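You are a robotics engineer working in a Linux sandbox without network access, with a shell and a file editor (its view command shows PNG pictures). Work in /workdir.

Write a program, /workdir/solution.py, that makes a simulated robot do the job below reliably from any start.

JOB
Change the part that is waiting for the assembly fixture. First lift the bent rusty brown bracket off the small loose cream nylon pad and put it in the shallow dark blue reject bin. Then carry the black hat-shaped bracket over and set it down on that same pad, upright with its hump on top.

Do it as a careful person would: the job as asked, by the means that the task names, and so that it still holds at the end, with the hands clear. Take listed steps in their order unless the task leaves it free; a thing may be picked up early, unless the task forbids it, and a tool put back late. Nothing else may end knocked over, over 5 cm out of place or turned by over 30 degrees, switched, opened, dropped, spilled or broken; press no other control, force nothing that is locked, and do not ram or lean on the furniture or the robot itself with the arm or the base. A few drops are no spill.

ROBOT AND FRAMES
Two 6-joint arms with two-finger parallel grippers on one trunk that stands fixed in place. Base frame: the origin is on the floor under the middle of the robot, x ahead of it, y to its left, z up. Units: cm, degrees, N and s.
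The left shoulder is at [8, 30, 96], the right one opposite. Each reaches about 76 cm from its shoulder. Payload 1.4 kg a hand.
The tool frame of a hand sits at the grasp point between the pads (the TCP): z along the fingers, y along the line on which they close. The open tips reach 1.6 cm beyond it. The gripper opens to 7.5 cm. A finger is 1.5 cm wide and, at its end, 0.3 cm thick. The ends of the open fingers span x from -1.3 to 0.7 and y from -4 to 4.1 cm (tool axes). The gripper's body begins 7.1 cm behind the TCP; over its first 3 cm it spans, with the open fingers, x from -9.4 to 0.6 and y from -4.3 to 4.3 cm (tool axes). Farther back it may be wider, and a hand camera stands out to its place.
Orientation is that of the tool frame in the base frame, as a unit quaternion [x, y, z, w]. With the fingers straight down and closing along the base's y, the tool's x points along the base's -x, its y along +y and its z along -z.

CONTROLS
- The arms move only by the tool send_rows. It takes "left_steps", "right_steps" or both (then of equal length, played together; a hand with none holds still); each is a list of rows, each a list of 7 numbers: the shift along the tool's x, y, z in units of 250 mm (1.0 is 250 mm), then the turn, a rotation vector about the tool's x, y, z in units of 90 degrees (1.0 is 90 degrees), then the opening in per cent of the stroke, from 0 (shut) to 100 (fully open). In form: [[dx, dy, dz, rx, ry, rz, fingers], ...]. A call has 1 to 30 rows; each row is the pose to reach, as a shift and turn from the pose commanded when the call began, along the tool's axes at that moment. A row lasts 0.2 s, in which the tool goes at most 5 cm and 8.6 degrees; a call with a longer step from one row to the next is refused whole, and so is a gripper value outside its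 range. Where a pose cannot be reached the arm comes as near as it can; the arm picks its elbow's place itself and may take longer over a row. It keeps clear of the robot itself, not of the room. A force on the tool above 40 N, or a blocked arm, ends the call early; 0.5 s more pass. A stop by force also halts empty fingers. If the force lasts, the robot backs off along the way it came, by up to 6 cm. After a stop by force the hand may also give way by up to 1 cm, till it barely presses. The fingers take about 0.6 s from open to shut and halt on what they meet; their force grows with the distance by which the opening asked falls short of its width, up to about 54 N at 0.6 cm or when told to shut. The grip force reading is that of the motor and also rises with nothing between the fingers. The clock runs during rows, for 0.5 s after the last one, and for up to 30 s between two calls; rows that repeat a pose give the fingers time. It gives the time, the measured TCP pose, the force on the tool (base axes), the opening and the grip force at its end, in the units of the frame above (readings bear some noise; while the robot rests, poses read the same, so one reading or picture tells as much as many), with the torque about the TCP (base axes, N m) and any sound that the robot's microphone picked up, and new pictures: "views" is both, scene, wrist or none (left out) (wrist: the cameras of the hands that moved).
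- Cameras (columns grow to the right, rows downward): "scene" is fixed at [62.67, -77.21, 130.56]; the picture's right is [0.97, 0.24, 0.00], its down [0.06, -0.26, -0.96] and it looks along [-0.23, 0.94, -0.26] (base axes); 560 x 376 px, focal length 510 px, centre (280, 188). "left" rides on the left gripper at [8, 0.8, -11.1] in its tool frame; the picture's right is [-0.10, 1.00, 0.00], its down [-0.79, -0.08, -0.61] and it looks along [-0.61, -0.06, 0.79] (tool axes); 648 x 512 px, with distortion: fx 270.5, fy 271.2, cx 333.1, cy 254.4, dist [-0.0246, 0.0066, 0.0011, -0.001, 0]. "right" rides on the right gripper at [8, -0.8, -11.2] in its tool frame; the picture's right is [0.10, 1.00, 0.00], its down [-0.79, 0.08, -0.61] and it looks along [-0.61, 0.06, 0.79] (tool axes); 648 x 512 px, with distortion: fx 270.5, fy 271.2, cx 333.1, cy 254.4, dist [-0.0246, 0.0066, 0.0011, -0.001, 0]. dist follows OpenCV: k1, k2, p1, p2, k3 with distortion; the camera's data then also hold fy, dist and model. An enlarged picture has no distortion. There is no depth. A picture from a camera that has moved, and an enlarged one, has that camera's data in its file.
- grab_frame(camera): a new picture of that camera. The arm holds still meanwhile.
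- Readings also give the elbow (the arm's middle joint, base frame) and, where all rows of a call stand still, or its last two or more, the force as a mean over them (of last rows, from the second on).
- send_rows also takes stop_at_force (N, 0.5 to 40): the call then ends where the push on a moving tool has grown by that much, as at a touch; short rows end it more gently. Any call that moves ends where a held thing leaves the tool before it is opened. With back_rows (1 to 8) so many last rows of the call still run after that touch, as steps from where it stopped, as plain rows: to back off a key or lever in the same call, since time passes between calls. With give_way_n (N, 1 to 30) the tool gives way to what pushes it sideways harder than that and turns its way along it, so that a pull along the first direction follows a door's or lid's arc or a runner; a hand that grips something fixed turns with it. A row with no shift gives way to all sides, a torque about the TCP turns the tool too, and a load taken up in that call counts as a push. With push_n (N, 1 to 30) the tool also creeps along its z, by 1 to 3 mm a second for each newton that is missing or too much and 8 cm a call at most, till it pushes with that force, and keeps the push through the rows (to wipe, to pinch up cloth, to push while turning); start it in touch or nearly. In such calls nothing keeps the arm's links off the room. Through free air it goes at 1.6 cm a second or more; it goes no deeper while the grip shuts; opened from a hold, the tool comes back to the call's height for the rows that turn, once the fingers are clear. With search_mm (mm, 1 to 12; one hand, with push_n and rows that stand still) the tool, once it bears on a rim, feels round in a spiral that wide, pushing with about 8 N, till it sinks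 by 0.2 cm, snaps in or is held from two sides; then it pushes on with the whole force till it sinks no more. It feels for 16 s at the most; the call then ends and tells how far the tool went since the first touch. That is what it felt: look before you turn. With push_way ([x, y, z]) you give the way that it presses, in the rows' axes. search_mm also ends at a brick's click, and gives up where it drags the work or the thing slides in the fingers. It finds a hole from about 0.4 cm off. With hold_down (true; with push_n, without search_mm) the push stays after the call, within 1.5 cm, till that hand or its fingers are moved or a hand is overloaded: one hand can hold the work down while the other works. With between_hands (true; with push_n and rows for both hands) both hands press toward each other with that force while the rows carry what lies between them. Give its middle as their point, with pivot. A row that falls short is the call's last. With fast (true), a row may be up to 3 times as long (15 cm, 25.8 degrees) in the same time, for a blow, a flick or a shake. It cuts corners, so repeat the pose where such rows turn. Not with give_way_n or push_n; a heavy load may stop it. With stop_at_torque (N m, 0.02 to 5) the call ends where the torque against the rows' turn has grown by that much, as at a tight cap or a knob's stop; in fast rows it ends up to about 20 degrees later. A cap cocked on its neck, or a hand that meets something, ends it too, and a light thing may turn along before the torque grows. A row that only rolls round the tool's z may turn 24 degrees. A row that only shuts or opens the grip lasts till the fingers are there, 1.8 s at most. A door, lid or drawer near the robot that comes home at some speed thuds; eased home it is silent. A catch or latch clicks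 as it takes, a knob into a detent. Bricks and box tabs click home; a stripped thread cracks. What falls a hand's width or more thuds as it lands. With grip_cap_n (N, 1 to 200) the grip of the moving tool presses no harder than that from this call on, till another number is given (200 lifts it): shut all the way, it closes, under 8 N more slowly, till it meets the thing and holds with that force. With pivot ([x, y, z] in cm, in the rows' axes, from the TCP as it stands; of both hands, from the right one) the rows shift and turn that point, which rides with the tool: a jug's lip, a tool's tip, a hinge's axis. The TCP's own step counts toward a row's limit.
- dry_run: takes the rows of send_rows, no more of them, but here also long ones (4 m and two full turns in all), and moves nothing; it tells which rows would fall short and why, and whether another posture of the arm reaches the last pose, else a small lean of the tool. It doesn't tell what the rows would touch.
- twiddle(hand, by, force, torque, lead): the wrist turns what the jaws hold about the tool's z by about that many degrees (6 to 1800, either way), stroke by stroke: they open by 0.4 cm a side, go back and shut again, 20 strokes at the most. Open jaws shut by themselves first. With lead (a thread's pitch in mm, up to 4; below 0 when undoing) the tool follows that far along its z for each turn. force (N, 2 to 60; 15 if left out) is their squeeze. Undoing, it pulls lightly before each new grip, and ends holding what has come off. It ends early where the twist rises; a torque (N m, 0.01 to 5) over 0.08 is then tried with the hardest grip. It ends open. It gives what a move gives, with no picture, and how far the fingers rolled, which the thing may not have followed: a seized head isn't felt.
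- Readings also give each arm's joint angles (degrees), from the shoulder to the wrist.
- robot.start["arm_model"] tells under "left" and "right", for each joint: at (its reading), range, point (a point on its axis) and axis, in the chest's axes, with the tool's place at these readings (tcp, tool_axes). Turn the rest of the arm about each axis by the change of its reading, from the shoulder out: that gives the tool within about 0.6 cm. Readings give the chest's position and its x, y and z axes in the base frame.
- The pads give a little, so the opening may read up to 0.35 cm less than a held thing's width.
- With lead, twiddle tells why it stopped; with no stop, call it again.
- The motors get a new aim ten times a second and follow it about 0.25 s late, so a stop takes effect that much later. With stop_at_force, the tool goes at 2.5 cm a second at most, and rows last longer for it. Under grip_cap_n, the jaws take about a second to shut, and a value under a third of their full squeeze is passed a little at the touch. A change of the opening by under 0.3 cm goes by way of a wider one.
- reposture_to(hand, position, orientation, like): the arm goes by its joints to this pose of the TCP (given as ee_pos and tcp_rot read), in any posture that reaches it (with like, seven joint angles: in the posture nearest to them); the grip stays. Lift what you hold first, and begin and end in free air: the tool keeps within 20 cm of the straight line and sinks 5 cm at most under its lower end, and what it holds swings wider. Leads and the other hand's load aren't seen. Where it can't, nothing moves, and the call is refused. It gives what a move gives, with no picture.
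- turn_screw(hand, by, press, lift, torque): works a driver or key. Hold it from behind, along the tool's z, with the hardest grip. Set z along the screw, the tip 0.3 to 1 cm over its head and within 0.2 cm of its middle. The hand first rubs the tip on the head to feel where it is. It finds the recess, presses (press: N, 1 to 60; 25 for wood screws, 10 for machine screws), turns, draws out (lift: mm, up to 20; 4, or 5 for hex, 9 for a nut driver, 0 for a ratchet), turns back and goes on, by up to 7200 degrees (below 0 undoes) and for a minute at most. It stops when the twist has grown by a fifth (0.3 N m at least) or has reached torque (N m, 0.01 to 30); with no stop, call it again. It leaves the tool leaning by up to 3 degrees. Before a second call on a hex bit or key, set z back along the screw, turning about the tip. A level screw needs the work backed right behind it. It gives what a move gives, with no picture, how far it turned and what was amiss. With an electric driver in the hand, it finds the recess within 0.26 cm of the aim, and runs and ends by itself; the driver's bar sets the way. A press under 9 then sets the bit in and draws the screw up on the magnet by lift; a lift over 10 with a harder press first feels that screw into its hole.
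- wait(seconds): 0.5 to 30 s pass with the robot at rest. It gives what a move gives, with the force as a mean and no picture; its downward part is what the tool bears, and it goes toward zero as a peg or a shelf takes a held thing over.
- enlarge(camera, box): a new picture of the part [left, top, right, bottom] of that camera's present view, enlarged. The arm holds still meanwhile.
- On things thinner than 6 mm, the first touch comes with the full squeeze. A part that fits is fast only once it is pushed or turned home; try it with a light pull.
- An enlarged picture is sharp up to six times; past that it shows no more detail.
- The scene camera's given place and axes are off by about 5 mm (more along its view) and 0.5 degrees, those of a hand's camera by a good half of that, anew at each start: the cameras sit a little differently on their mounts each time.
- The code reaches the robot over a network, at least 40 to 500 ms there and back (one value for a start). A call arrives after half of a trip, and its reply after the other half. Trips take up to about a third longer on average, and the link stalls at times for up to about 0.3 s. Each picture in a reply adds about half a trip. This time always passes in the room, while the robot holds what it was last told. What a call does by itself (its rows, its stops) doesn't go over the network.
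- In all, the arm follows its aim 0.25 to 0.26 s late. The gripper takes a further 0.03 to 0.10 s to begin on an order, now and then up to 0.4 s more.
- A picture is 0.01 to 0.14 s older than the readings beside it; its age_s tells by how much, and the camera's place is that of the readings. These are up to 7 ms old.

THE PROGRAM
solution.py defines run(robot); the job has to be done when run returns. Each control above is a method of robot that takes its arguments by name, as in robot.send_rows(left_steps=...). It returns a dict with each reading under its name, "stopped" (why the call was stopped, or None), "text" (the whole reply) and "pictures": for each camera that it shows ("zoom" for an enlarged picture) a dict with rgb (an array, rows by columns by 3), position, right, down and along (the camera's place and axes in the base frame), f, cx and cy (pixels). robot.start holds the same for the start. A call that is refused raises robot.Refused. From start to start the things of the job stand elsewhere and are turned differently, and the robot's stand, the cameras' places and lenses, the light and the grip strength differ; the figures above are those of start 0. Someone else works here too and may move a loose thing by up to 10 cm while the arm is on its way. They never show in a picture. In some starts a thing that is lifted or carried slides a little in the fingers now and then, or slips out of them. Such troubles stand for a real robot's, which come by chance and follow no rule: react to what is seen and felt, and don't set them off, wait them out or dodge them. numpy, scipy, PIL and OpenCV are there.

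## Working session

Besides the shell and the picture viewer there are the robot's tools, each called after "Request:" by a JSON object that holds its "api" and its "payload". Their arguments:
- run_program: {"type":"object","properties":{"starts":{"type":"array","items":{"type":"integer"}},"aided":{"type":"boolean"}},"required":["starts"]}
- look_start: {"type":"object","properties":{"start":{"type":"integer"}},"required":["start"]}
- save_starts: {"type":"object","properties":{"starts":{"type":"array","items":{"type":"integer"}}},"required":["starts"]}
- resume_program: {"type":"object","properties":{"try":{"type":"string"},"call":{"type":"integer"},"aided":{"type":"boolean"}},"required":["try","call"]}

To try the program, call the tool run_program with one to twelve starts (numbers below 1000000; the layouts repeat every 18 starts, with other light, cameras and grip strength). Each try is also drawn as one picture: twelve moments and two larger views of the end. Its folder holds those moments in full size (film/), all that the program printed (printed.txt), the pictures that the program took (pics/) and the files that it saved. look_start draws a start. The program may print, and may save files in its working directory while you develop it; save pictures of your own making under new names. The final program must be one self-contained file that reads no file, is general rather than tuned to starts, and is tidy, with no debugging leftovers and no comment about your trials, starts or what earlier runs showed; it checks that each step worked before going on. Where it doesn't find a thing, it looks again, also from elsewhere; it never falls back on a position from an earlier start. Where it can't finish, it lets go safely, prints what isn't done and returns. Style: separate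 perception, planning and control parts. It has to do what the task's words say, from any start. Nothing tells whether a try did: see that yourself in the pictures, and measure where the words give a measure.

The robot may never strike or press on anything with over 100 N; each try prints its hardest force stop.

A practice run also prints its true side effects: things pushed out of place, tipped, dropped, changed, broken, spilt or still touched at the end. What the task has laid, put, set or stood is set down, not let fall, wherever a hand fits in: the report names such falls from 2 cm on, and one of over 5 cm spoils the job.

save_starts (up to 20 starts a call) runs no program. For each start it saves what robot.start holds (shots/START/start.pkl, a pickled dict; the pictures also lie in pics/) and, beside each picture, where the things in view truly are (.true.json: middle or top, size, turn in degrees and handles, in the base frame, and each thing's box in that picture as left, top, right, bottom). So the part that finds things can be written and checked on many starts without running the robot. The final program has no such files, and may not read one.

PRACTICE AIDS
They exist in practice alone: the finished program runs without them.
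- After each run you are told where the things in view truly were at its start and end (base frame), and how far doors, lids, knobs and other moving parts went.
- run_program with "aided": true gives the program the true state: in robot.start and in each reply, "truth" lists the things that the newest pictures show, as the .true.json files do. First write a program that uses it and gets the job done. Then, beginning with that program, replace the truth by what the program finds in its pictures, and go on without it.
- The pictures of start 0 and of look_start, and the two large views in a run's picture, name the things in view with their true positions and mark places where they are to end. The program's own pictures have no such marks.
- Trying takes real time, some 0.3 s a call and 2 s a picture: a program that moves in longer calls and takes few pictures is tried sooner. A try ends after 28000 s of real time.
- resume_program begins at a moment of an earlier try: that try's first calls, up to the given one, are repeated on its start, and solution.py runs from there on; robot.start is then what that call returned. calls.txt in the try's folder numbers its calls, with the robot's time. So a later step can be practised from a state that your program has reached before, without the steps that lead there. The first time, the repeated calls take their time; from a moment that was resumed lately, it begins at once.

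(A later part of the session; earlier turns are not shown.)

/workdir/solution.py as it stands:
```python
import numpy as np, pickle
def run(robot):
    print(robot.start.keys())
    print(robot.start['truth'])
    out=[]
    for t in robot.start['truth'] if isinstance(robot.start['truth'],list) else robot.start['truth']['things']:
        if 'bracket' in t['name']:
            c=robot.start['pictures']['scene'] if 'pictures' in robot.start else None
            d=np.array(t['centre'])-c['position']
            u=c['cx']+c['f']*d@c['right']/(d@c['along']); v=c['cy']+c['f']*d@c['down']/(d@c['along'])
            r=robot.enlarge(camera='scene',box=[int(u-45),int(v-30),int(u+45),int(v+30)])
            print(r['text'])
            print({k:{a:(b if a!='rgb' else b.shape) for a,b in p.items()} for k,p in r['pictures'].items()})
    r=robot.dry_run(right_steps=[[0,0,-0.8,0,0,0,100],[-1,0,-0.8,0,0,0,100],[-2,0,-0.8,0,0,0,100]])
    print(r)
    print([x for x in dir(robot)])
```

Request:
{"api": "run_program", "payload": {"starts": [5,13], "aided": true}}

```text
start 5: the program ran to its end; ended at 1 s after 3 calls; force stops 0; side effects: none; picture: runs/003_start5/film.png
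truly, at the start (base frame, cm): bent rusty bracket middle [53.0, -7.3, 91.9], turned -90.0 degrees; blue reject bin middle [47.5, 17.0, 95.0], turned 7.0 degrees; black hat bracket middle [41.9, -16.5, 91.1], turned -96.0 degrees; spare nylon rest pad middle [53.0, -7.5, 90.7], turned -90.0 degrees
truly, at the end (base frame, cm): bent rusty bracket middle [53.0, -7.3, 91.9], turned -90.0 degrees; blue reject bin middle [47.5, 17.0, 95.0], turned 7.0 degrees; black hat bracket middle [41.9, -16.5, 91.1], turned -96.0 degrees; spare nylon rest pad middle [53.0, -7.5, 90.7], turned -90.0 degrees
t_top_z': [90.0, 93.8]}, {'name': 'blue reject bin', 'centre': [47.5, 17.0, 95.0], 'size': [21.0, 33.0, 10.0], 'yaw': 7.0, 'tilt': 0, 'foot_top_z': [90.0, 100.0]}, {'name': 'black hat bracket', 'centre': [41.9, -16.5, 91.1], 'size': [9.0, 4.4, 2.2], 'yaw': -96.0, 'tilt': 0, 'foot_top_z': [90.0, 92.2]}, {'name': 'spare nylon rest pad', 'centre': [53.0, -7.5, 90.7], 'size': [4.6, 6.0, 1.4], 'yaw': -90.0, 'tilt': 0, 'foot_top_z': [90.0, 91.4]}]
6.22 times; it has an f, cx and cy of its own
{'zoom': {'position': array([122.98, -15.  , 137.27]), 'right': array([0.1004, 0.9949, 0.    ]), 'down': array([ 0.319 , -0.0322, -0.9472]), 'along': array([-0.9424,  0.0951, -0.3206]), 'f': 3213.9, 'cx': 255.1, 'cy': -614.7, 'age_s': 0.041, 'rgb': (376, 560, 3)}}
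6.22 times; it has an f, cx and cy of its own
{'zoom': {'position': array([122.98, -15.  , 137.27]), 'right': array([0.1004, 0.9949, 0.    ]), 'down': array([ 0.319 , -0.0322, -0.9472]), 'along': array([-0.9424,  0.0951, -0.3206]), 'f': 3213.9, 'cx': 622.2, 'cy': -440.4, 'age_s': 0.085, 'rgb': (376, 560, 3)}}
{'stopped': None, 'text': 'right hand would fall short: row 1, 2, 3 (row 1: joint 4 at its end (1 is at the shoulder); short by 20.0 cm and 0.0 degrees; no clear posture reaches the last pose from here)', 'right hand would fall short': 'row 1, 2, 3 (row 1: joint 4 at its end (1 is at the shoulder); short by 20.0 cm and 0.0 degrees; no clear posture reaches the last pose from here)', 'truth': [{'name': 'bent rusty bracket', 'centre': [53.0, -7.3, 91.9], 'size': [9.0, 4.4, 2.2], 'yaw': -90.0, 'tilt': 11, 'foot_top_z': [90.0, 93.8]}, {'name': 'blue reject bin', 'centre': [47.5, 17.0, 95.0], 'size': [21.0, 33.0, 10.0], 'yaw': 7.0, 'tilt': 0, 'foot_top_z': [90.0, 100.0]}, {'name': 'black hat bracket', 'centre': [41.9, -16.5, 91.1], 'size': [9.0, 4.4, 2.2], 'yaw': -96.0, 'tilt': 0, 'foot_top_z': [90.0, 92.2]}, {'name': 'spare nylon rest pad', 'centre': [53.0, -7.5, 90.7], 'size': [4.6, 6.0, 1.4], 'yaw': -90.0, 'tilt': 0, 'foot_top_z': [90.0, 91.4]}], 'pictures': {}}
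['Refused', '__class__', '__delattr__', '__dict__', '__dir__', '__doc__', '__eq__', '__firstlineno__', '__format__', '__ge__', '__getattr__', '__getattribute__', '__getstate__', '__gt__', '__hash__', '__init__', '__init_subclass__', '__le__', '__lt__', '__module__', '__ne__', '__new__', '__reduce__', '__reduce_ex__', '__repr__', '__setattr__', '__sizeof__', '__static_attributes__', '__str__', '__subclasshook__', '__weakref__', '_answer', '_n', 'start']

start 13: the program ran to its end; ended at 0 s after 3 calls; force stops 0; side effects: none; picture: runs/003_start13/film.png
truly, at the start (base frame, cm): bent rusty bracket middle [63.0, -7.7, 91.9], turned -90.0 degrees; blue reject bin middle [52.9, 30.2, 95.0], turned 16.0 degrees; black hat bracket middle [52.2, -9.5, 91.1], turned -53.0 degrees; spare nylon rest pad middle [63.0, -7.9, 90.7], turned -90.0 degrees
truly, at the end (base frame, cm): bent rusty bracket middle [63.0, -7.7, 91.9], turned -90.0 degrees; blue reject bin middle [52.9, 30.2, 95.0], turned 16.0 degrees; black hat bracket middle [52.2, -9.5, 91.1], turned -53.0 degrees; spare nylon rest pad middle [63.0, -7.9, 90.7], turned -90.0 degrees
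oot_top_z': [90.0, 93.8]}, {'name': 'blue reject bin', 'centre': [52.9, 30.2, 95.0], 'size': [21.0, 33.0, 10.0], 'yaw': 16.0, 'tilt': 0, 'foot_top_z': [90.0, 100.0]}, {'name': 'black hat bracket', 'centre': [52.2, -9.5, 91.1], 'size': [9.0, 4.4, 2.2], 'yaw': -53.0, 'tilt': 0, 'foot_top_z': [90.0, 92.2]}, {'name': 'spare nylon rest pad', 'centre': [63.0, -7.9, 90.7], 'size': [4.6, 6.0, 1.4], 'yaw': -90.0, 'tilt': 0, 'foot_top_z': [90.0, 91.4]}]
6.22 times; it has an f, cx and cy of its own
{'zoom': {'position': array([124.98, -38.91, 128.26]), 'right': array([0.4343, 0.9008, 0.    ]), 'down': array([ 0.2058, -0.0992, -0.9736]), 'along': array([-0.877 ,  0.4228, -0.2284]), 'f': 3213.9, 'cx': 230.2, 'cy': -639.6, 'age_s': 0.123, 'rgb': (376, 560, 3)}}
6.22 times; it has an f, cx and cy of its own
{'zoom': {'position': array([124.98, -38.91, 128.26]), 'right': array([0.4343, 0.9008, 0.    ]), 'down': array([ 0.2058, -0.0992, -0.9736]), 'along': array([-0.877 ,  0.4228, -0.2284]), 'f': 3213.9, 'cx': 479.1, 'cy': -502.7, 'age_s': 0.107, 'rgb': (376, 560, 3)}}
{'stopped': None, 'text': 'right hand would fall short: row 1, 2, 3 (row 1: joint 4 at its end (1 is at the shoulder); short by 5.0 cm and 0.0 degrees; no clear posture reaches the last pose from here)', 'right hand would fall short': 'row 1, 2, 3 (row 1: joint 4 at its end (1 is at the shoulder); short by 5.0 cm and 0.0 degrees; no clear posture reaches the last pose from here)', 'truth': [{'name': 'bent rusty bracket', 'centre': [63.0, -7.7, 91.9], 'size': [9.0, 4.4, 2.2], 'yaw': -90.0, 'tilt': 11, 'foot_top_z': [90.0, 93.8]}, {'name': 'blue reject bin', 'centre': [52.9, 30.2, 95.0], 'size': [21.0, 33.0, 10.0], 'yaw': 16.0, 'tilt': 0, 'foot_top_z': [90.0, 100.0]}, {'name': 'black hat bracket', 'centre': [52.2, -9.5, 91.1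], 'size': [9.0, 4.4, 2.2], 'yaw': -53.0, 'tilt': 0, 'foot_top_z': [90.0, 92.2]}, {'name': 'spare nylon rest pad', 'centre': [63.0, -7.9, 90.7], 'size': [4.6, 6.0, 1.4], 'yaw': -90.0, 'tilt': 0, 'foot_top_z': [90.0, 91.4]}], 'pictures': {}}
['Refused', '__class__', '__delattr__', '__dict__', '__dir__', '__doc__', '__eq__', '__firstlineno__', '__format__', '__ge__', '__getattr__', '__getattribute__', '__getstate__', '__gt__', '__hash__', '__init__', '__init_subclass__', '__le__', '__lt__', '__module__', '__ne__', '__new__', '__reduce__', '__reduce_ex__', '__repr__', '__setattr__', '__sizeof__', '__static_attributes__', '__str__', '__subclasshook__', '__weakref__', '_answer', '_n', 'start']
```

```bash
cd /workdir && ls -R runs/003_start5 | head -40; python3 -c "
import cv2,glob,numpy as np
a=[cv2.imread(f) for f in sorted(glob.glob('runs/003_start*/pics/*zoom*.png'))]
print(len(a))
cv2.imwrite('dev/z.png',np.vstack([np.hstack(a[:2]),np.hstack(a[2:])]))"; cat runs/003_start5/printed.txt | head -3
```

```text
runs/003_start5:
calls.txt
film
film.png
pics
printed.txt
solution.py

runs/003_start5/film:
00_0s.png
01_0s.png
02_0s.png
03_0s.png
04_0s.png
05_0s.png
06_1s.png
07_1s.png
08_1s.png
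09_1s.png
10_1s.png
11_1s.png

runs/003_start5/pics:
000_left.json
000_left.png
000_right.json
000_right.png
000_scene.json
000_scene.png
001_zoom.json
001_zoom.png
002_zoom.json
002_zoom.png
4
dict_keys(['stopped', 'text', 't', 'left_ee_pos', 'left_tcp_rot', 'left_wrist_force', 'left_wrist_torque', 'left_finger_gap', 'left_grasp_force', 'left_joint angles', 'left_elbow', 'right_ee_pos', 'right_tcp_rot', 'right_wrist_force', 'right_wrist_torque', 'right_finger_gap', 'right_grasp_force', 'right_joint angles', 'right_elbow', 'chest position', 'chest axes', 'truth', 'pictures', 'arm_model'])
[{'name': 'bent rusty bracket', 'centre': [53.0, -7.3, 91.9], 'size': [9.0, 4.4, 2.2], 'yaw': -90.0, 'tilt': 11, 'foot_top_z': [90.0, 93.8]}, {'name': 'blue reject bin', 'centre': [47.5, 17.0, 95.0], 'size': [21.0, 33.0, 10.0], 'yaw': 7.0, 'tilt': 0, 'foot_top_z': [90.0, 100.0]}, {'name': 'black hat bracket', 'centre': [41.9, -16.5, 91.1], 'size': [9.0, 4.4, 2.2], 'yaw': -96.0, 'tilt': 0, 'foot_top_z': [90.0, 92.2]}, {'name': 'spare nylon rest pad', 'centre': [53.0, -7.5, 90.7], 'size': [4.6, 6.0, 1.4], 'yaw': -90.0, 'tilt': 0, 'foot_top_z': [90.0, 91.4]}]
6.22 times; it has an f, cx and cy of its own
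```

View /workdir/dev/z.png

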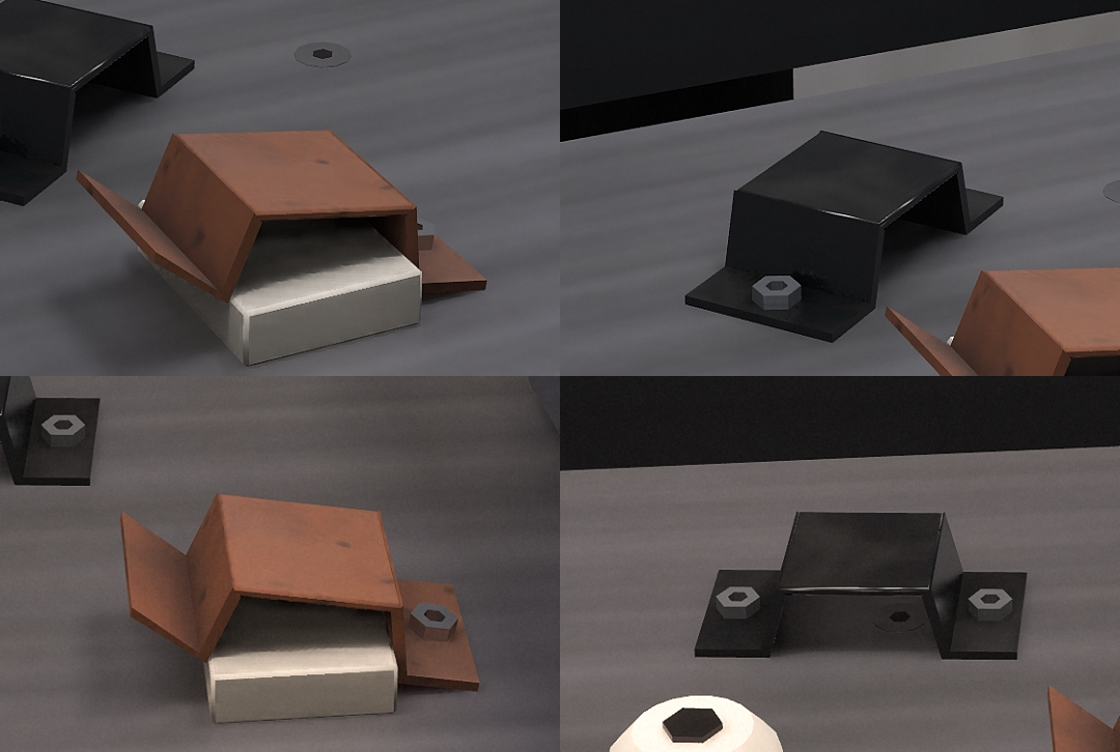

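View /workdir/runs/002_start6/pics/000_scene.png

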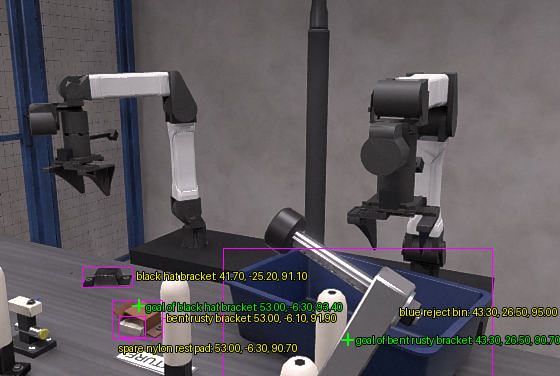

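View /workdir/runs/003_start5/film.png

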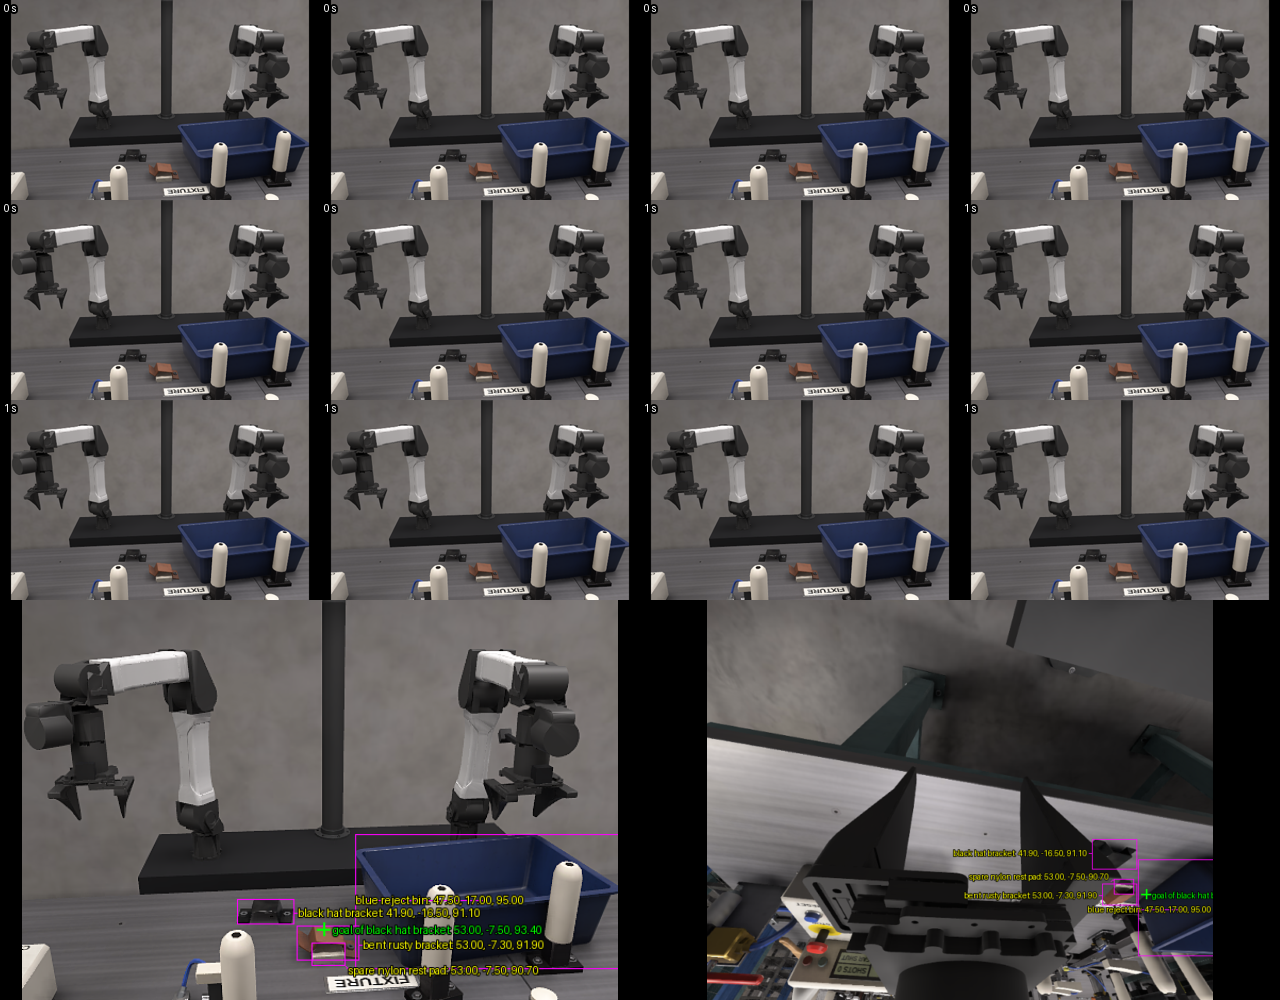

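```bash
cd /workdir && cat > dev/base.py <<'E'
import numpy as np, cv2
from scipy.spatial.transform import Rotation as Rot
UP=np.array([0.,0,1])
def unit(v): 
    v=np.asarray(v,float); return v/np.linalg.norm(v,axis=-1,keepdims=True)
def pose(R=None,p=(0,0,0)):
    T=np.eye(4)
    if R is not None: T[:3,:3]=R
    T[:3,3]=p; return T
def turn(axis,deg): return Rot.from_euler(axis,deg,degrees=True).as_matrix()
def inv(T): return pose(T[:3,:3].T,-T[:3,:3].T@T[:3,3])
def apply(T,P): return np.asarray(P)@T[:3,:3].T+T[:3,3]
DOWN=np.diag([-1.,1,-1])
def tool(heading,lean,p,roll=0): return pose(turn('z',heading)@turn('x',roll)@turn('y',-lean)@DOWN,p)
def reading(r,side): return pose(Rot.from_quat(r[side+'_tcp_rot']).as_matrix(),r[side+'_ee_pos'])
class Hand:
    def __init__(s,robot,side):
        s.robot,s.side=robot,side; s.r=robot.start; s.open=100
    @property
    def T(s): return reading(s.r,s.side)
    def move(s,T,opening=None,step=3.0,rot=6.0,hold=0,**kw):
        if opening is not None: s.open=opening
        D=inv(s.T)@T; rv=Rot.from_matrix(D[:3,:3]).as_rotvec(degrees=True)
        n=int(min(30-hold,max(1,np.ceil(np.linalg.norm(D[:3,3])/step),np.ceil(np.linalg.norm(rv)/rot))))
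        rows=[[*(D[:3,3]/25*k/n),*(rv/90*k/n),s.open] for k in list(range(1,n+1))+[n]*hold]
        s.r=s.robot.send_rows(**{s.side+'_steps':[[float(x) for x in r] for r in rows]},**kw)
        E=s.T; e=E[:3,3]-T[:3,3]; er=Rot.from_matrix(E[:3,:3]@T[:3,:3].T).as_rotvec(degrees=True)
        log(s.side,'t',s.r['t'],'at',E[:3,3].round(2),'err',e.round(2),er.round(1),'F',s.r[s.side+'_wrist_force'],'gap',s.r[s.side+'_finger_gap'],s.r[s.side+'_grasp_force'],s.r['stopped'])
        return s.r
    def grip(s,opening,n=4,**kw):
        s.open=opening
        s.r=s.robot.send_rows(**{s.side+'_steps':[[0,0,0,0,0,0,opening]]*n},**kw)
        log(s.side,'grip',s.r['t'],s.T[:3,3],s.r[s.side+'_finger_gap'],s.r[s.side+'_grasp_force'],'F',s.r[s.side+'_wrist_force'],s.r['stopped'])
        return s.r
def log(*a):
    with open('log.txt','a') as f: print(*a,file=f)
def proj(c,P):
    d=np.asarray(P,float)-c['position']; z=d@c['along']
    return np.stack([c['cx']+c['f']*(d@c['right'])/z,c['cy']+c.get('fy',c['f'])*(d@c['down'])/z],-1)
def zoom(robot,name,c,P,w):
    H,W=c['rgb'].shape[:2]; h=w*H/W; u,v=proj(c,P)
    l=int(np.clip(u-w/2,0,W-w)); t=int(np.clip(v-h/2,0,H-h))
    return robot.enlarge(camera=name,box=[l,t,int(l+w),int(t+h)])
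def truth(r,key):
    for t in r.get('truth',[]):
        if key in t['name']: return t
import pickle
class Rec:
    def __init__(s,robot):
        s._r=robot; s.start=robot.start; s.Refused=robot.Refused; s.f=open('calls.pkl','wb'); s._save('start',{},robot.start)
    def _save(s,name,kw,r):
        r=dict(r); r['pictures']={k:{a:b for a,b in p.items() if a!='rgb'} for k,p in r.get('pictures',{}).items()}
        pickle.dump((name,kw,r),s.f); s.f.flush()
    def __getattr__(s,name):
        def call(**kw):
            r=getattr(s._r,name)(**kw); s._save(name,kw,r); return r
        return call
E
cat dev/base.py > solution.py; cat >> solution.py <<'E'
def run(robot):
    robot=Rec(robot)
    sc=robot.start['pictures']['scene']
    R=Hand(robot,'right')
    ru=np.array(truth(robot.start,'rusty')['centre']); hat=np.array(truth(robot.start,'hat')['centre'])
    zoom(robot,'scene',sc,ru,94); zoom(robot,'scene',sc,hat,94)
    zoom(robot,'scene',sc,truth(robot.start,'bin')['centre'],260)
    p=R.T[:3,3]
    R.move(tool(0,10,[p[0],p[1],104]))
    R.move(tool(0,20,[38,-20,106]))
    for lean,d in((30,10),(30,4),(30,4),(30,4)):
        T=tool(0,lean,ru+[0,0,1.5]); T[:3,3]+=[-d*.3,0,d]
        r=R.move(T,opening=88,views='both')
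        zoom(robot,'right',r['pictures']['right'],ru,260)
    zoom(robot,'scene',sc,apply(R.T,[0,0,-9]),260)
    zoom(robot,'scene',sc,apply(R.T,[0,0,0]),120)
    for d in (3,2,2,2):
        T=tool(0,lean,ru+[0,0,1.5]); T[:3,3]+=[-d*.3,0,d]
        r=R.move(T)
    r=R.move(T,views='both')
    zoom(robot,'right',r['pictures']['right'],ru,260)
    zoom(robot,'scene',sc,apply(R.T,[0,0,0]),120)
    log(r['text'])
E
```

```text
(no output)
```

Request:
{"api": "run_program", "payload": {"starts": [5,16], "aided": true}}

```text
start 5: the program ran to its end; ended at 21 s after 22 calls; force stops 0; side effects: none; picture: runs/004_start5/film.png
truly, at the start (base frame, cm): bent rusty bracket middle [53.0, -7.3, 91.9], turned -90.0 degrees; blue reject bin middle [47.5, 17.0, 95.0], turned 7.0 degrees; black hat bracket middle [41.9, -16.5, 91.1], turned -96.0 degrees; spare nylon rest pad middle [53.0, -7.5, 90.7], turned -90.0 degrees
truly, at the end (base frame, cm): bent rusty bracket middle [53.0, -7.3, 91.9], turned -90.0 degrees; blue reject bin middle [47.5, 17.0, 95.0], turned 7.0 degrees; black hat bracket middle [41.9, -16.5, 91.1], turned -96.0 degrees; spare nylon rest pad middle [53.0, -7.5, 90.7], turned -90.0 degrees

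start 16: the program ran to its end; ended at 23 s after 22 calls; force stops 0; side effects: none; picture: runs/004_start16/film.png
truly, at the start (base frame, cm): bent rusty bracket middle [53.0, -7.2, 91.9], turned -90.0 degrees; blue reject bin middle [43.4, 24.4, 95.0], turned 8.0 degrees; black hat bracket middle [36.3, -19.8, 91.1], turned -14.0 degrees; spare nylon rest pad middle [53.0, -7.4, 90.7], turned -90.0 degrees
truly, at the end (base frame, cm): bent rusty bracket middle [53.0, -7.2, 91.9], turned -90.0 degrees; blue reject bin middle [43.4, 24.4, 95.0], turned 8.0 degrees; black hat bracket middle [36.3, -19.8, 91.1], turned -14.0 degrees; spare nylon rest pad middle [53.0, -7.4, 90.7], turned -90.0 degrees
```

```bash
cd /workdir && ls runs/004_start5 runs/004_start5/pics | grep -v json | tr '\n' ' '; cat runs/004_start5/log.txt;  head -11 runs/004_start16/log.txt; cat > dev/tile.py <<'E'
import sys,cv2,numpy as np
def tile(ims,n,out='dev/t.png',scale=1):
    ims=[cv2.imread(i) if isinstance(i,str) else i for i in ims]
    if scale!=1: ims=[cv2.resize(i,None,fx=scale,fy=scale,interpolation=cv2.INTER_AREA) for i in ims]
    rows=[]
    for k in range(0,len(ims),n):
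        r=ims[k:k+n]; h=max(i.shape[0] for i in r)
        rows.append(np.hstack([np.pad(i,((0,h-i.shape[0]),(0,0),(0,0))) for i in r]))
    w=max(r.shape[1] for r in rows)
    cv2.imwrite(out,np.vstack([np.pad(r,((0,0),(0,w-r.shape[1]),(0,0))) for r in rows]))
if __name__=='__main__': tile(sys.argv[3:],int(sys.argv[1]),scale=float(sys.argv[2]))
E
```

```text
runs/004_start5: calls.pkl calls.txt film film.png log.txt pics printed.txt solution.py  runs/004_start5/pics: 000_left.png 000_right.png 000_scene.png 001_zoom.png 002_zoom.png 003_zoom.png 007_right.png 007_scene.png 008_zoom.png 009_right.png 009_scene.png 010_zoom.png 011_right.png 011_scene.png 012_zoom.png 013_right.png 013_scene.png 014_zoom.png 015_zoom.png 016_zoom.png 022_right.png 022_scene.png 023_zoom.png 024_zoom.png right t 2.4 at [ 23.78 -46.18 104.05] err [ 0.07 -0.06  0.05] [-0.2  0.5 -0.2] F [2.7, -2.0, 2.6] gap 7.5 0.1 None
right t 5.4 at [ 37.56 -20.   106.26] err [-0.44  0.    0.26] [ 0.2 -0.2  0.6] F [1.8, -0.2, 1.6] gap 7.5 0.0 None
right t 7.5 at [ 50.31  -7.4  103.78] err [ 0.31 -0.1   0.38] [ 0.3 -0.3 -0.1] F [-11.0, -6.9, -6.3] gap 6.59 0.1 None
right t 9.7 at [51.75 -6.93 96.52] err [-0.05  0.37 -0.88] [-0.3  0.5 -0.3] F [10.8, 6.6, 2.6] gap 6.59 0.0 None
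right t 11.5 at [51.85 -7.45 96.98] err [ 0.05 -0.15 -0.42] [-0.4  0.3 -0.1] F [-1.2, -1.8, -2.6] gap 6.59 0.0 None
right t 13.2 at [51.81 -7.43 97.48] err [ 0.01 -0.13  0.08] [-0.1 -0.  -0. ] F [8.0, 4.8, 2.8] gap 6.59 0.0 None
right t 15.9 at [52.09 -7.28 96.96] err [-0.01  0.02  0.56] [ 0.2 -0.5  0.1] F [1.8, 1.0, -0.2] gap 6.59 0.0 None
right t 16.9 at [52.19 -7.26 95.91] err [-0.21  0.04  0.51] [ 0.  -0.4 -0.1] F [-0.8, 0.1, 0.2] gap 6.59 0.1 None
right t 17.9 at [52.46 -7.26 95.77] err [0.06 0.04 0.37] [ 0.4 -0.5 -0.1] F [-0.6, -0.5, 1.2] gap 6.59 0.1 None
right t 18.9 at [52.48 -7.24 95.19] err [ 0.08  0.06 -0.21] [0.1 0.1 0.1] F [-4.6, -1.8, -1.1] gap 6.59 0.0 None
right t 19.9 at [52.48 -7.25 95.21] err [ 0.08  0.05 -0.19] [0.1 0.1 0.1] F [-0.2, 0.9, 0.9] gap 6.59 0.0 None
t: 19.9
left_ee_pos: [30.61, 29.97, 103.26]
left_tcp_rot: [0.006, 1.0, 0.003, 0.002]
left_wrist_force: [0.1, 0.3, 0.0]
left_wrist_torque: [-0.02, -0.02, 0.02]
left_finger_gap: 7.5
left_grasp_force: 0.1
left_joint angles: [0.3, 4.8, 0.0, 87.5, 87.5, 90.3, -0.3]
left_elbow: [10.19, 30.01, 122.29]
right_ee_pos: [52.48, -7.25, 95.21]
right_tcp_rot: [-0.001, 0.966, 0.001, 0.258]
right_wrist_force: [-0.2, 0.9, 0.9]
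right_wrist_torque: [-0.02, -0.01, -0.04]
right_finger_gap: 6.59
right_grasp_force: 0.0
right_joint angles: [28.4, 40.8, 0.0, 57.3, 54.9, 103.5, 25.0]
right_elbow: [22.9, -20.8, 116.0]
right joints allow a turn about the tool's z of: [90.0, -140.0]
chest position: [-0.0, 0.01, 96.0]
chest axes: [[1.0, 0.0, 0.0], [0.0, 1.0, 0.0], [0.0, 0.0, 1.0]]
right t 2.6 at [ 23.79 -46.1  104.04] err [-0.02  0.01  0.04] [-0.1  0.4 -0.2] F [2.4, -0.8, 2.5] gap 7.49 0.1 None
right t 5.4 at [ 37.69 -19.95 105.91] err [-0.31  0.05 -0.09] [0.4 0.2 0.4] F [-1.0, -0.2, -1.0] gap 7.49 0.0 None
right t 7.5 at [ 50.31  -7.51 104.1 ] err [ 0.31 -0.31  0.7 ] [ 0.1 -0.9 -0.1] F [6.9, 2.8, 3.5] gap 6.61 0.1 None
right t 9.8 at [51.68 -6.94 96.82] err [-0.12  0.26 -0.58] [-0.4  0.2 -0.3] F [5.7, 4.3, 2.8] gap 6.61 0.0 None
right t 11.8 at [51.75 -7.21 96.87] err [-0.05 -0.01 -0.53] [-0.3  0.7  0.2] F [-5.5, -2.7, -3.8] gap 6.61 0.1 None
right t 13.8 at [51.84 -7.2  97.26] err [ 0.04  0.   -0.14] [-0.1  0.5  0.1] F [2.6, 2.4, 0.0] gap 6.61 0.1 None
right t 16.8 at [52.15 -7.18 96.54] err [0.05 0.02 0.14] [ 0.2 -0.4  0.1] F [-3.5, -1.6, -2.4] gap 6.61 0.1 None
right t 17.8 at [52.23 -7.21 95.73] err [-0.17 -0.01  0.33] [ 0.1 -0.3  0. ] F [-0.7, -0.5, -0.8] gap 6.61 0.1 None
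right t 18.9 at [52.35 -7.15 95.83] err [-0.05  0.05  0.43] [ 0.3 -0.5 -0.1] F [-10.5, -6.1, -3.9] gap 6.61 0.0 None
right t 20.0 at [52.51 -7.18 95.61] err [0.11 0.02 0.21] [ 0.  -0.2 -0.1] F [-9.1, -3.6, -3.3] gap 6.61 0.1 None
right t 21.0 at [52.46 -7.11 95.58] err [0.06 0.09 0.18] [ 0.1 -0.2 -0.1] F [3.0, 2.0, 3.4] gap 6.61 0.0 None
```

```bash
cd /workdir && P=runs/004_start5/pics; Q=runs/004_start16/pics; python3 dev/tile.py 3 0.9 $P/007_right.png $P/022_right.png $P/023_zoom.png $P/015_zoom.png $P/024_zoom.png $P/003_zoom.png $Q/015_zoom.png $Q/024_zoom.png $Q/022_scene.png
```

```text
(no output)
```

View /workdir/dev/t.png

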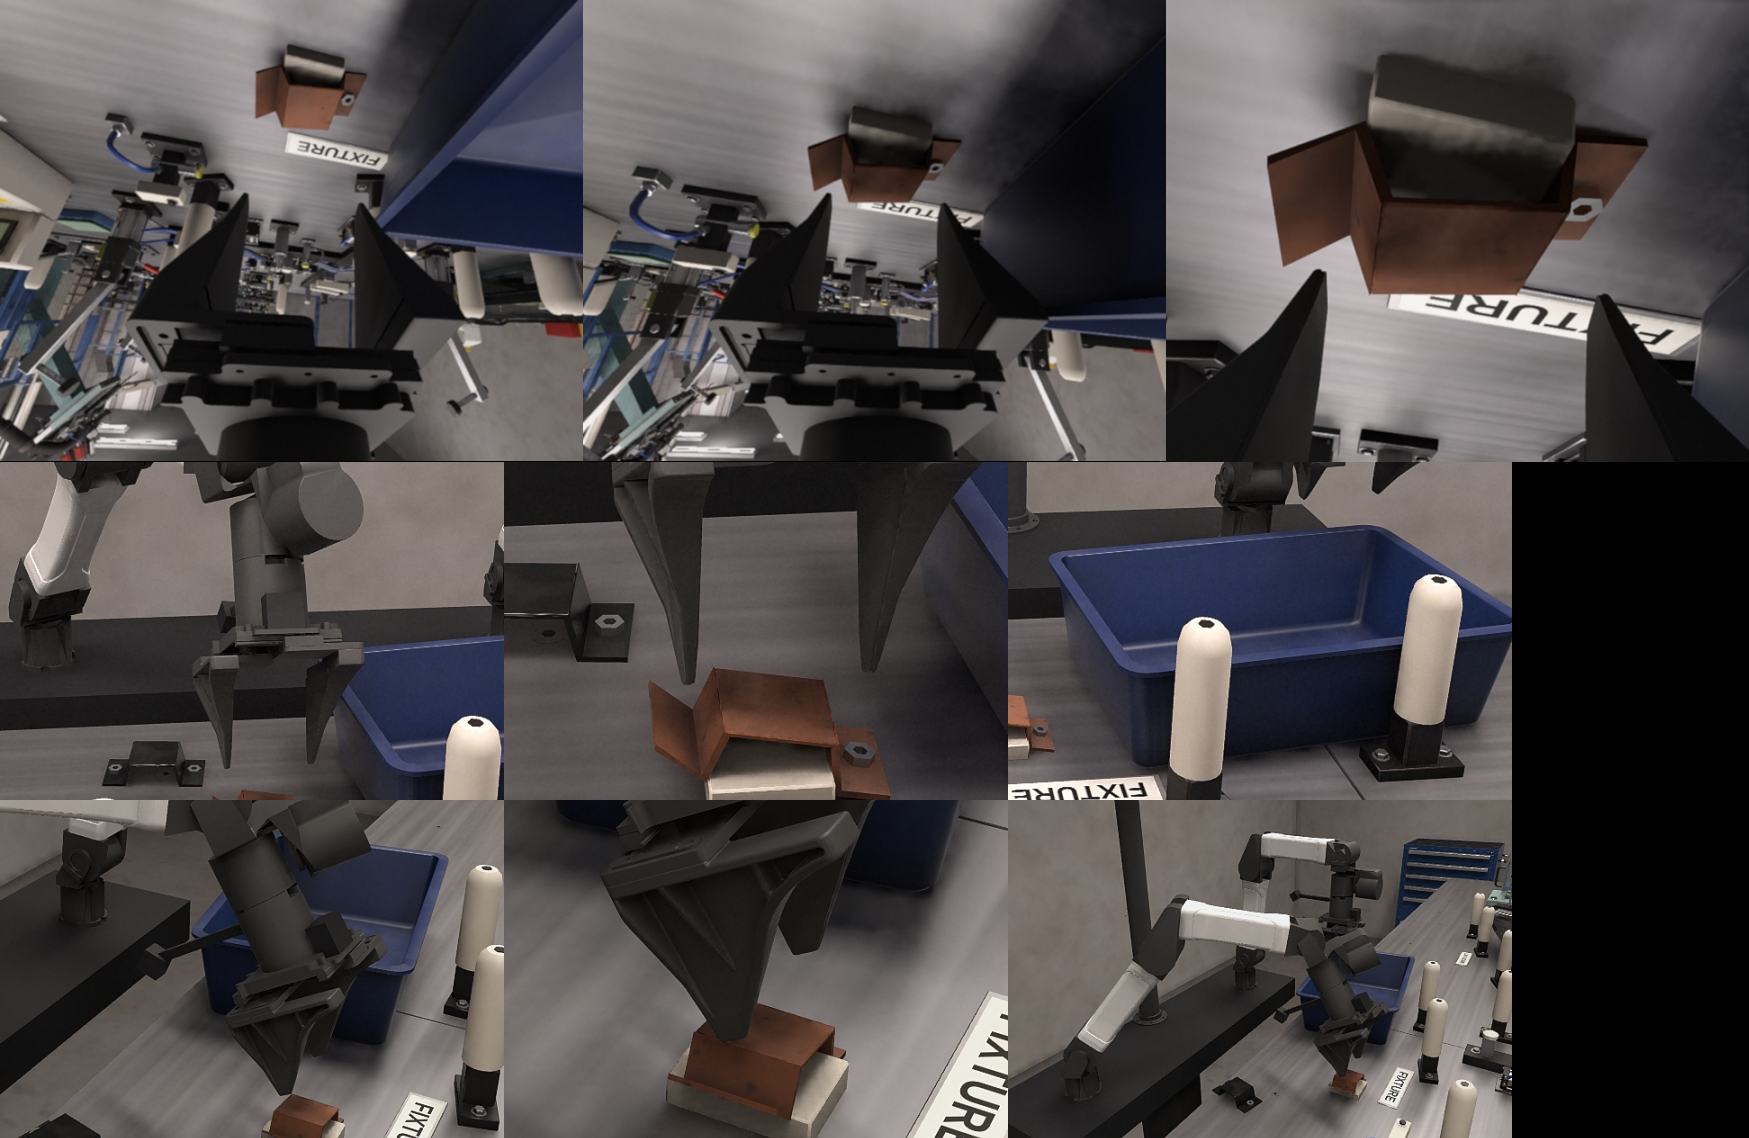

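```bash
cd /workdir && cat dev/base.py > solution.py; cat >> solution.py <<'E'
def run(robot):
    robot=Rec(robot)
    sc=robot.start['pictures']['scene']
    R=Hand(robot,'right')
    g=lambda k: truth(robot.start,k)
    ru=np.array(g('rusty')['centre']); hat=np.array(g('hat')['centre']); pad=np.array(g('pad')['centre'])
    zoom(robot,'scene',sc,ru,94); zoom(robot,'scene',sc,hat,94)
    def wz(): return robot.enlarge(camera='right',box=[153,70,513,354])
    def sz(): return zoom(robot,'scene',sc,apply(R.T,[0,0,2]),120)
    def up(T,d): return pose(None,[0,0,d])@T
    p=R.T[:3,3]
    R.move(tool(0,10,[p[0],p[1],104]))
    R.move(tool(0,20,[38,-20,106]))
    lean=30
    T=tool(0,lean,ru+[-.4,.27,1.5],roll=-10)
    R.move(up(T,8),opening=85);R.move(up(T,4)); wz()
    R.move(up(T,2),step=.7);R.move(T,step=.5);R.move(T); wz()
    R.grip(0,6,grip_cap_n=25); wz(); sz()
    R.move(up(T,6),step=1); r=wz(); log(truth(r,'rusty'),truth(r,'pad'))
    for k in range(2):
        r=robot.wait(seconds=15); log(truth(r,'rusty'),r['right_finger_gap'])
    T2=tool(0,lean,[50,-32,92.8])
    R.move(up(T2,6)); r=wz(); log(truth(r,'rusty'))
    R.move(up(T2,2));
    R.move(up(T2,-1.5),step=.4,stop_at_force=8); r=wz(); log(truth(r,'rusty'))
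    R.grip(80); R.move(up(T2,8))
    yaw=(g('hat')['yaw']+90)%180-90
    T=tool(yaw,lean,hat+[0,0,1.1])
    R.move(up(T,8),opening=100);R.move(up(T,4)); wz()
    R.move(up(T,2),step=.7);R.move(T,step=.5);R.move(T); wz()
    R.grip(0,6,grip_cap_n=40); wz(); sz()
    R.move(up(T,5),step=1); r=wz(); log(truth(r,'hat'))
    T2=tool(20,lean,pad+[0,0,2.9])
    R.move(up(T2,4)); r=wz(); sz(); log(truth(r,'hat'))
    R.move(up(T2,1.5),step=.7); r=wz(); sz(); log(truth(r,'hat'))
    R.move(up(T2,-1.2),step=.3,stop_at_force=6); r=wz(); log(truth(r,'hat'))
    R.grip(100); R.move(up(T2,4),step=1); wz(); sz()
    R.move(tool(0,20,[30,-30,104]))
    zoom(robot,'scene',sc,ru,94)
E
```

```text
(no output)
```

Request:
{"api": "run_program", "payload": {"starts": [16,6], "aided": true}}

```text
start 16: the program ran to its end; ended at 98 s after 51 calls; force stops 0; side effects: bracket was dragged, not carried; picture: runs/005_start16/film.png
truly, at the start (base frame, cm): bent rusty bracket middle [53.0, -7.2, 91.9], turned -90.0 degrees; blue reject bin middle [43.4, 24.4, 95.0], turned 8.0 degrees; black hat bracket middle [36.3, -19.8, 91.1], turned -14.0 degrees; spare nylon rest pad middle [53.0, -7.4, 90.7], turned -90.0 degrees
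truly, at the end (base frame, cm): bent rusty bracket middle [50.8, -32.0, 91.1], turned -90.0 degrees; blue reject bin middle [43.4, 24.4, 95.0], turned 8.0 degrees; black hat bracket middle [40.3, -24.1, 91.1], turned -13.0 degrees; spare nylon rest pad middle [53.0, -7.1, 90.7], turned -90.0 degrees; gun test button middle [63.3, -59.0, 98.3], slid to -0.0 (shut 0.0, open 0.4)
truly, parts that move: reset button slides from 0 (shut) to 4 (open) mm: -0 at the start, -0 to -0 on the way, -0 at the end; front right clamp arm turns from 0 (shut) to 115 (open) degrees: 115 at the start, 115 to 115 on the way, 115 at the end; emergency stop button slides from 0 (shut) to 8 (open) mm: 0 at the start, 0 to 0 on the way, 0 at the end; fixture clamp switch turns from 0 (shut) to 90 (open) degrees: 0 at the start, 0 to 0 on the way, 0 at the end; main switch turns from 0 (shut) to 90 (open) degrees: 90 at the start, 90 to 90 on the way, 90 at the end; gun test button slides from 0 (shut) to 4 (open) mm: -0 at the start, -0 to -0 on the way, -0 at the end

start 6: the program ran to its end; ended at 92 s after 51 calls; force stops 0; side effects: none; picture: runs/005_start6/film.png
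truly, at the start (base frame, cm): bent rusty bracket middle [53.0, -6.1, 91.9], turned -90.0 degrees; blue reject bin middle [43.3, 26.5, 95.0], turned -13.0 degrees; black hat bracket middle [41.7, -25.2, 91.1], turned -55.0 degrees; spare nylon rest pad middle [53.0, -6.3, 90.7], turned -90.0 degrees
truly, at the end (base frame, cm): bent rusty bracket middle [51.2, -31.9, 91.1], turned -89.0 degrees; blue reject bin middle [43.3, 26.5, 95.0], turned -13.0 degrees; black hat bracket middle [52.8, -6.8, 92.5], turned 21.0 degrees; spare nylon rest pad middle [53.0, -7.0, 90.7], turned -90.0 degrees; gun test button middle [63.3, -54.0, 98.3], slid to -0.0 (shut 0.0, open 0.4)
truly, parts that move: emergency stop button slides from 0 (shut) to 8 (open) mm: 0 at the start, 0 to 0 on the way, 0 at the end; front right clamp arm turns from 0 (shut) to 115 (open) degrees: 115 at the start, 115 to 115 on the way, 115 at the end; fixture clamp switch turns from 0 (shut) to 90 (open) degrees: 0 at the start, 0 to 0 on the way, 0 at the end; main switch turns from 0 (shut) to 90 (open) degrees: 90 at the start, 90 to 90 on the way, 90 at the end; gun test button slides from 0 (shut) to 4 (open) mm: -0 at the start, -0 to -0 on the way, -0 at the end; far clamp switch turns from 0 (shut) to 90 (open) degrees: 90 at the start, 90 to 90 on the way, 90 at the end; reset button slides from 0 (shut) to 4 (open) mm: -0 at the start, -0 to -0 on the way, -0 at the end
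```

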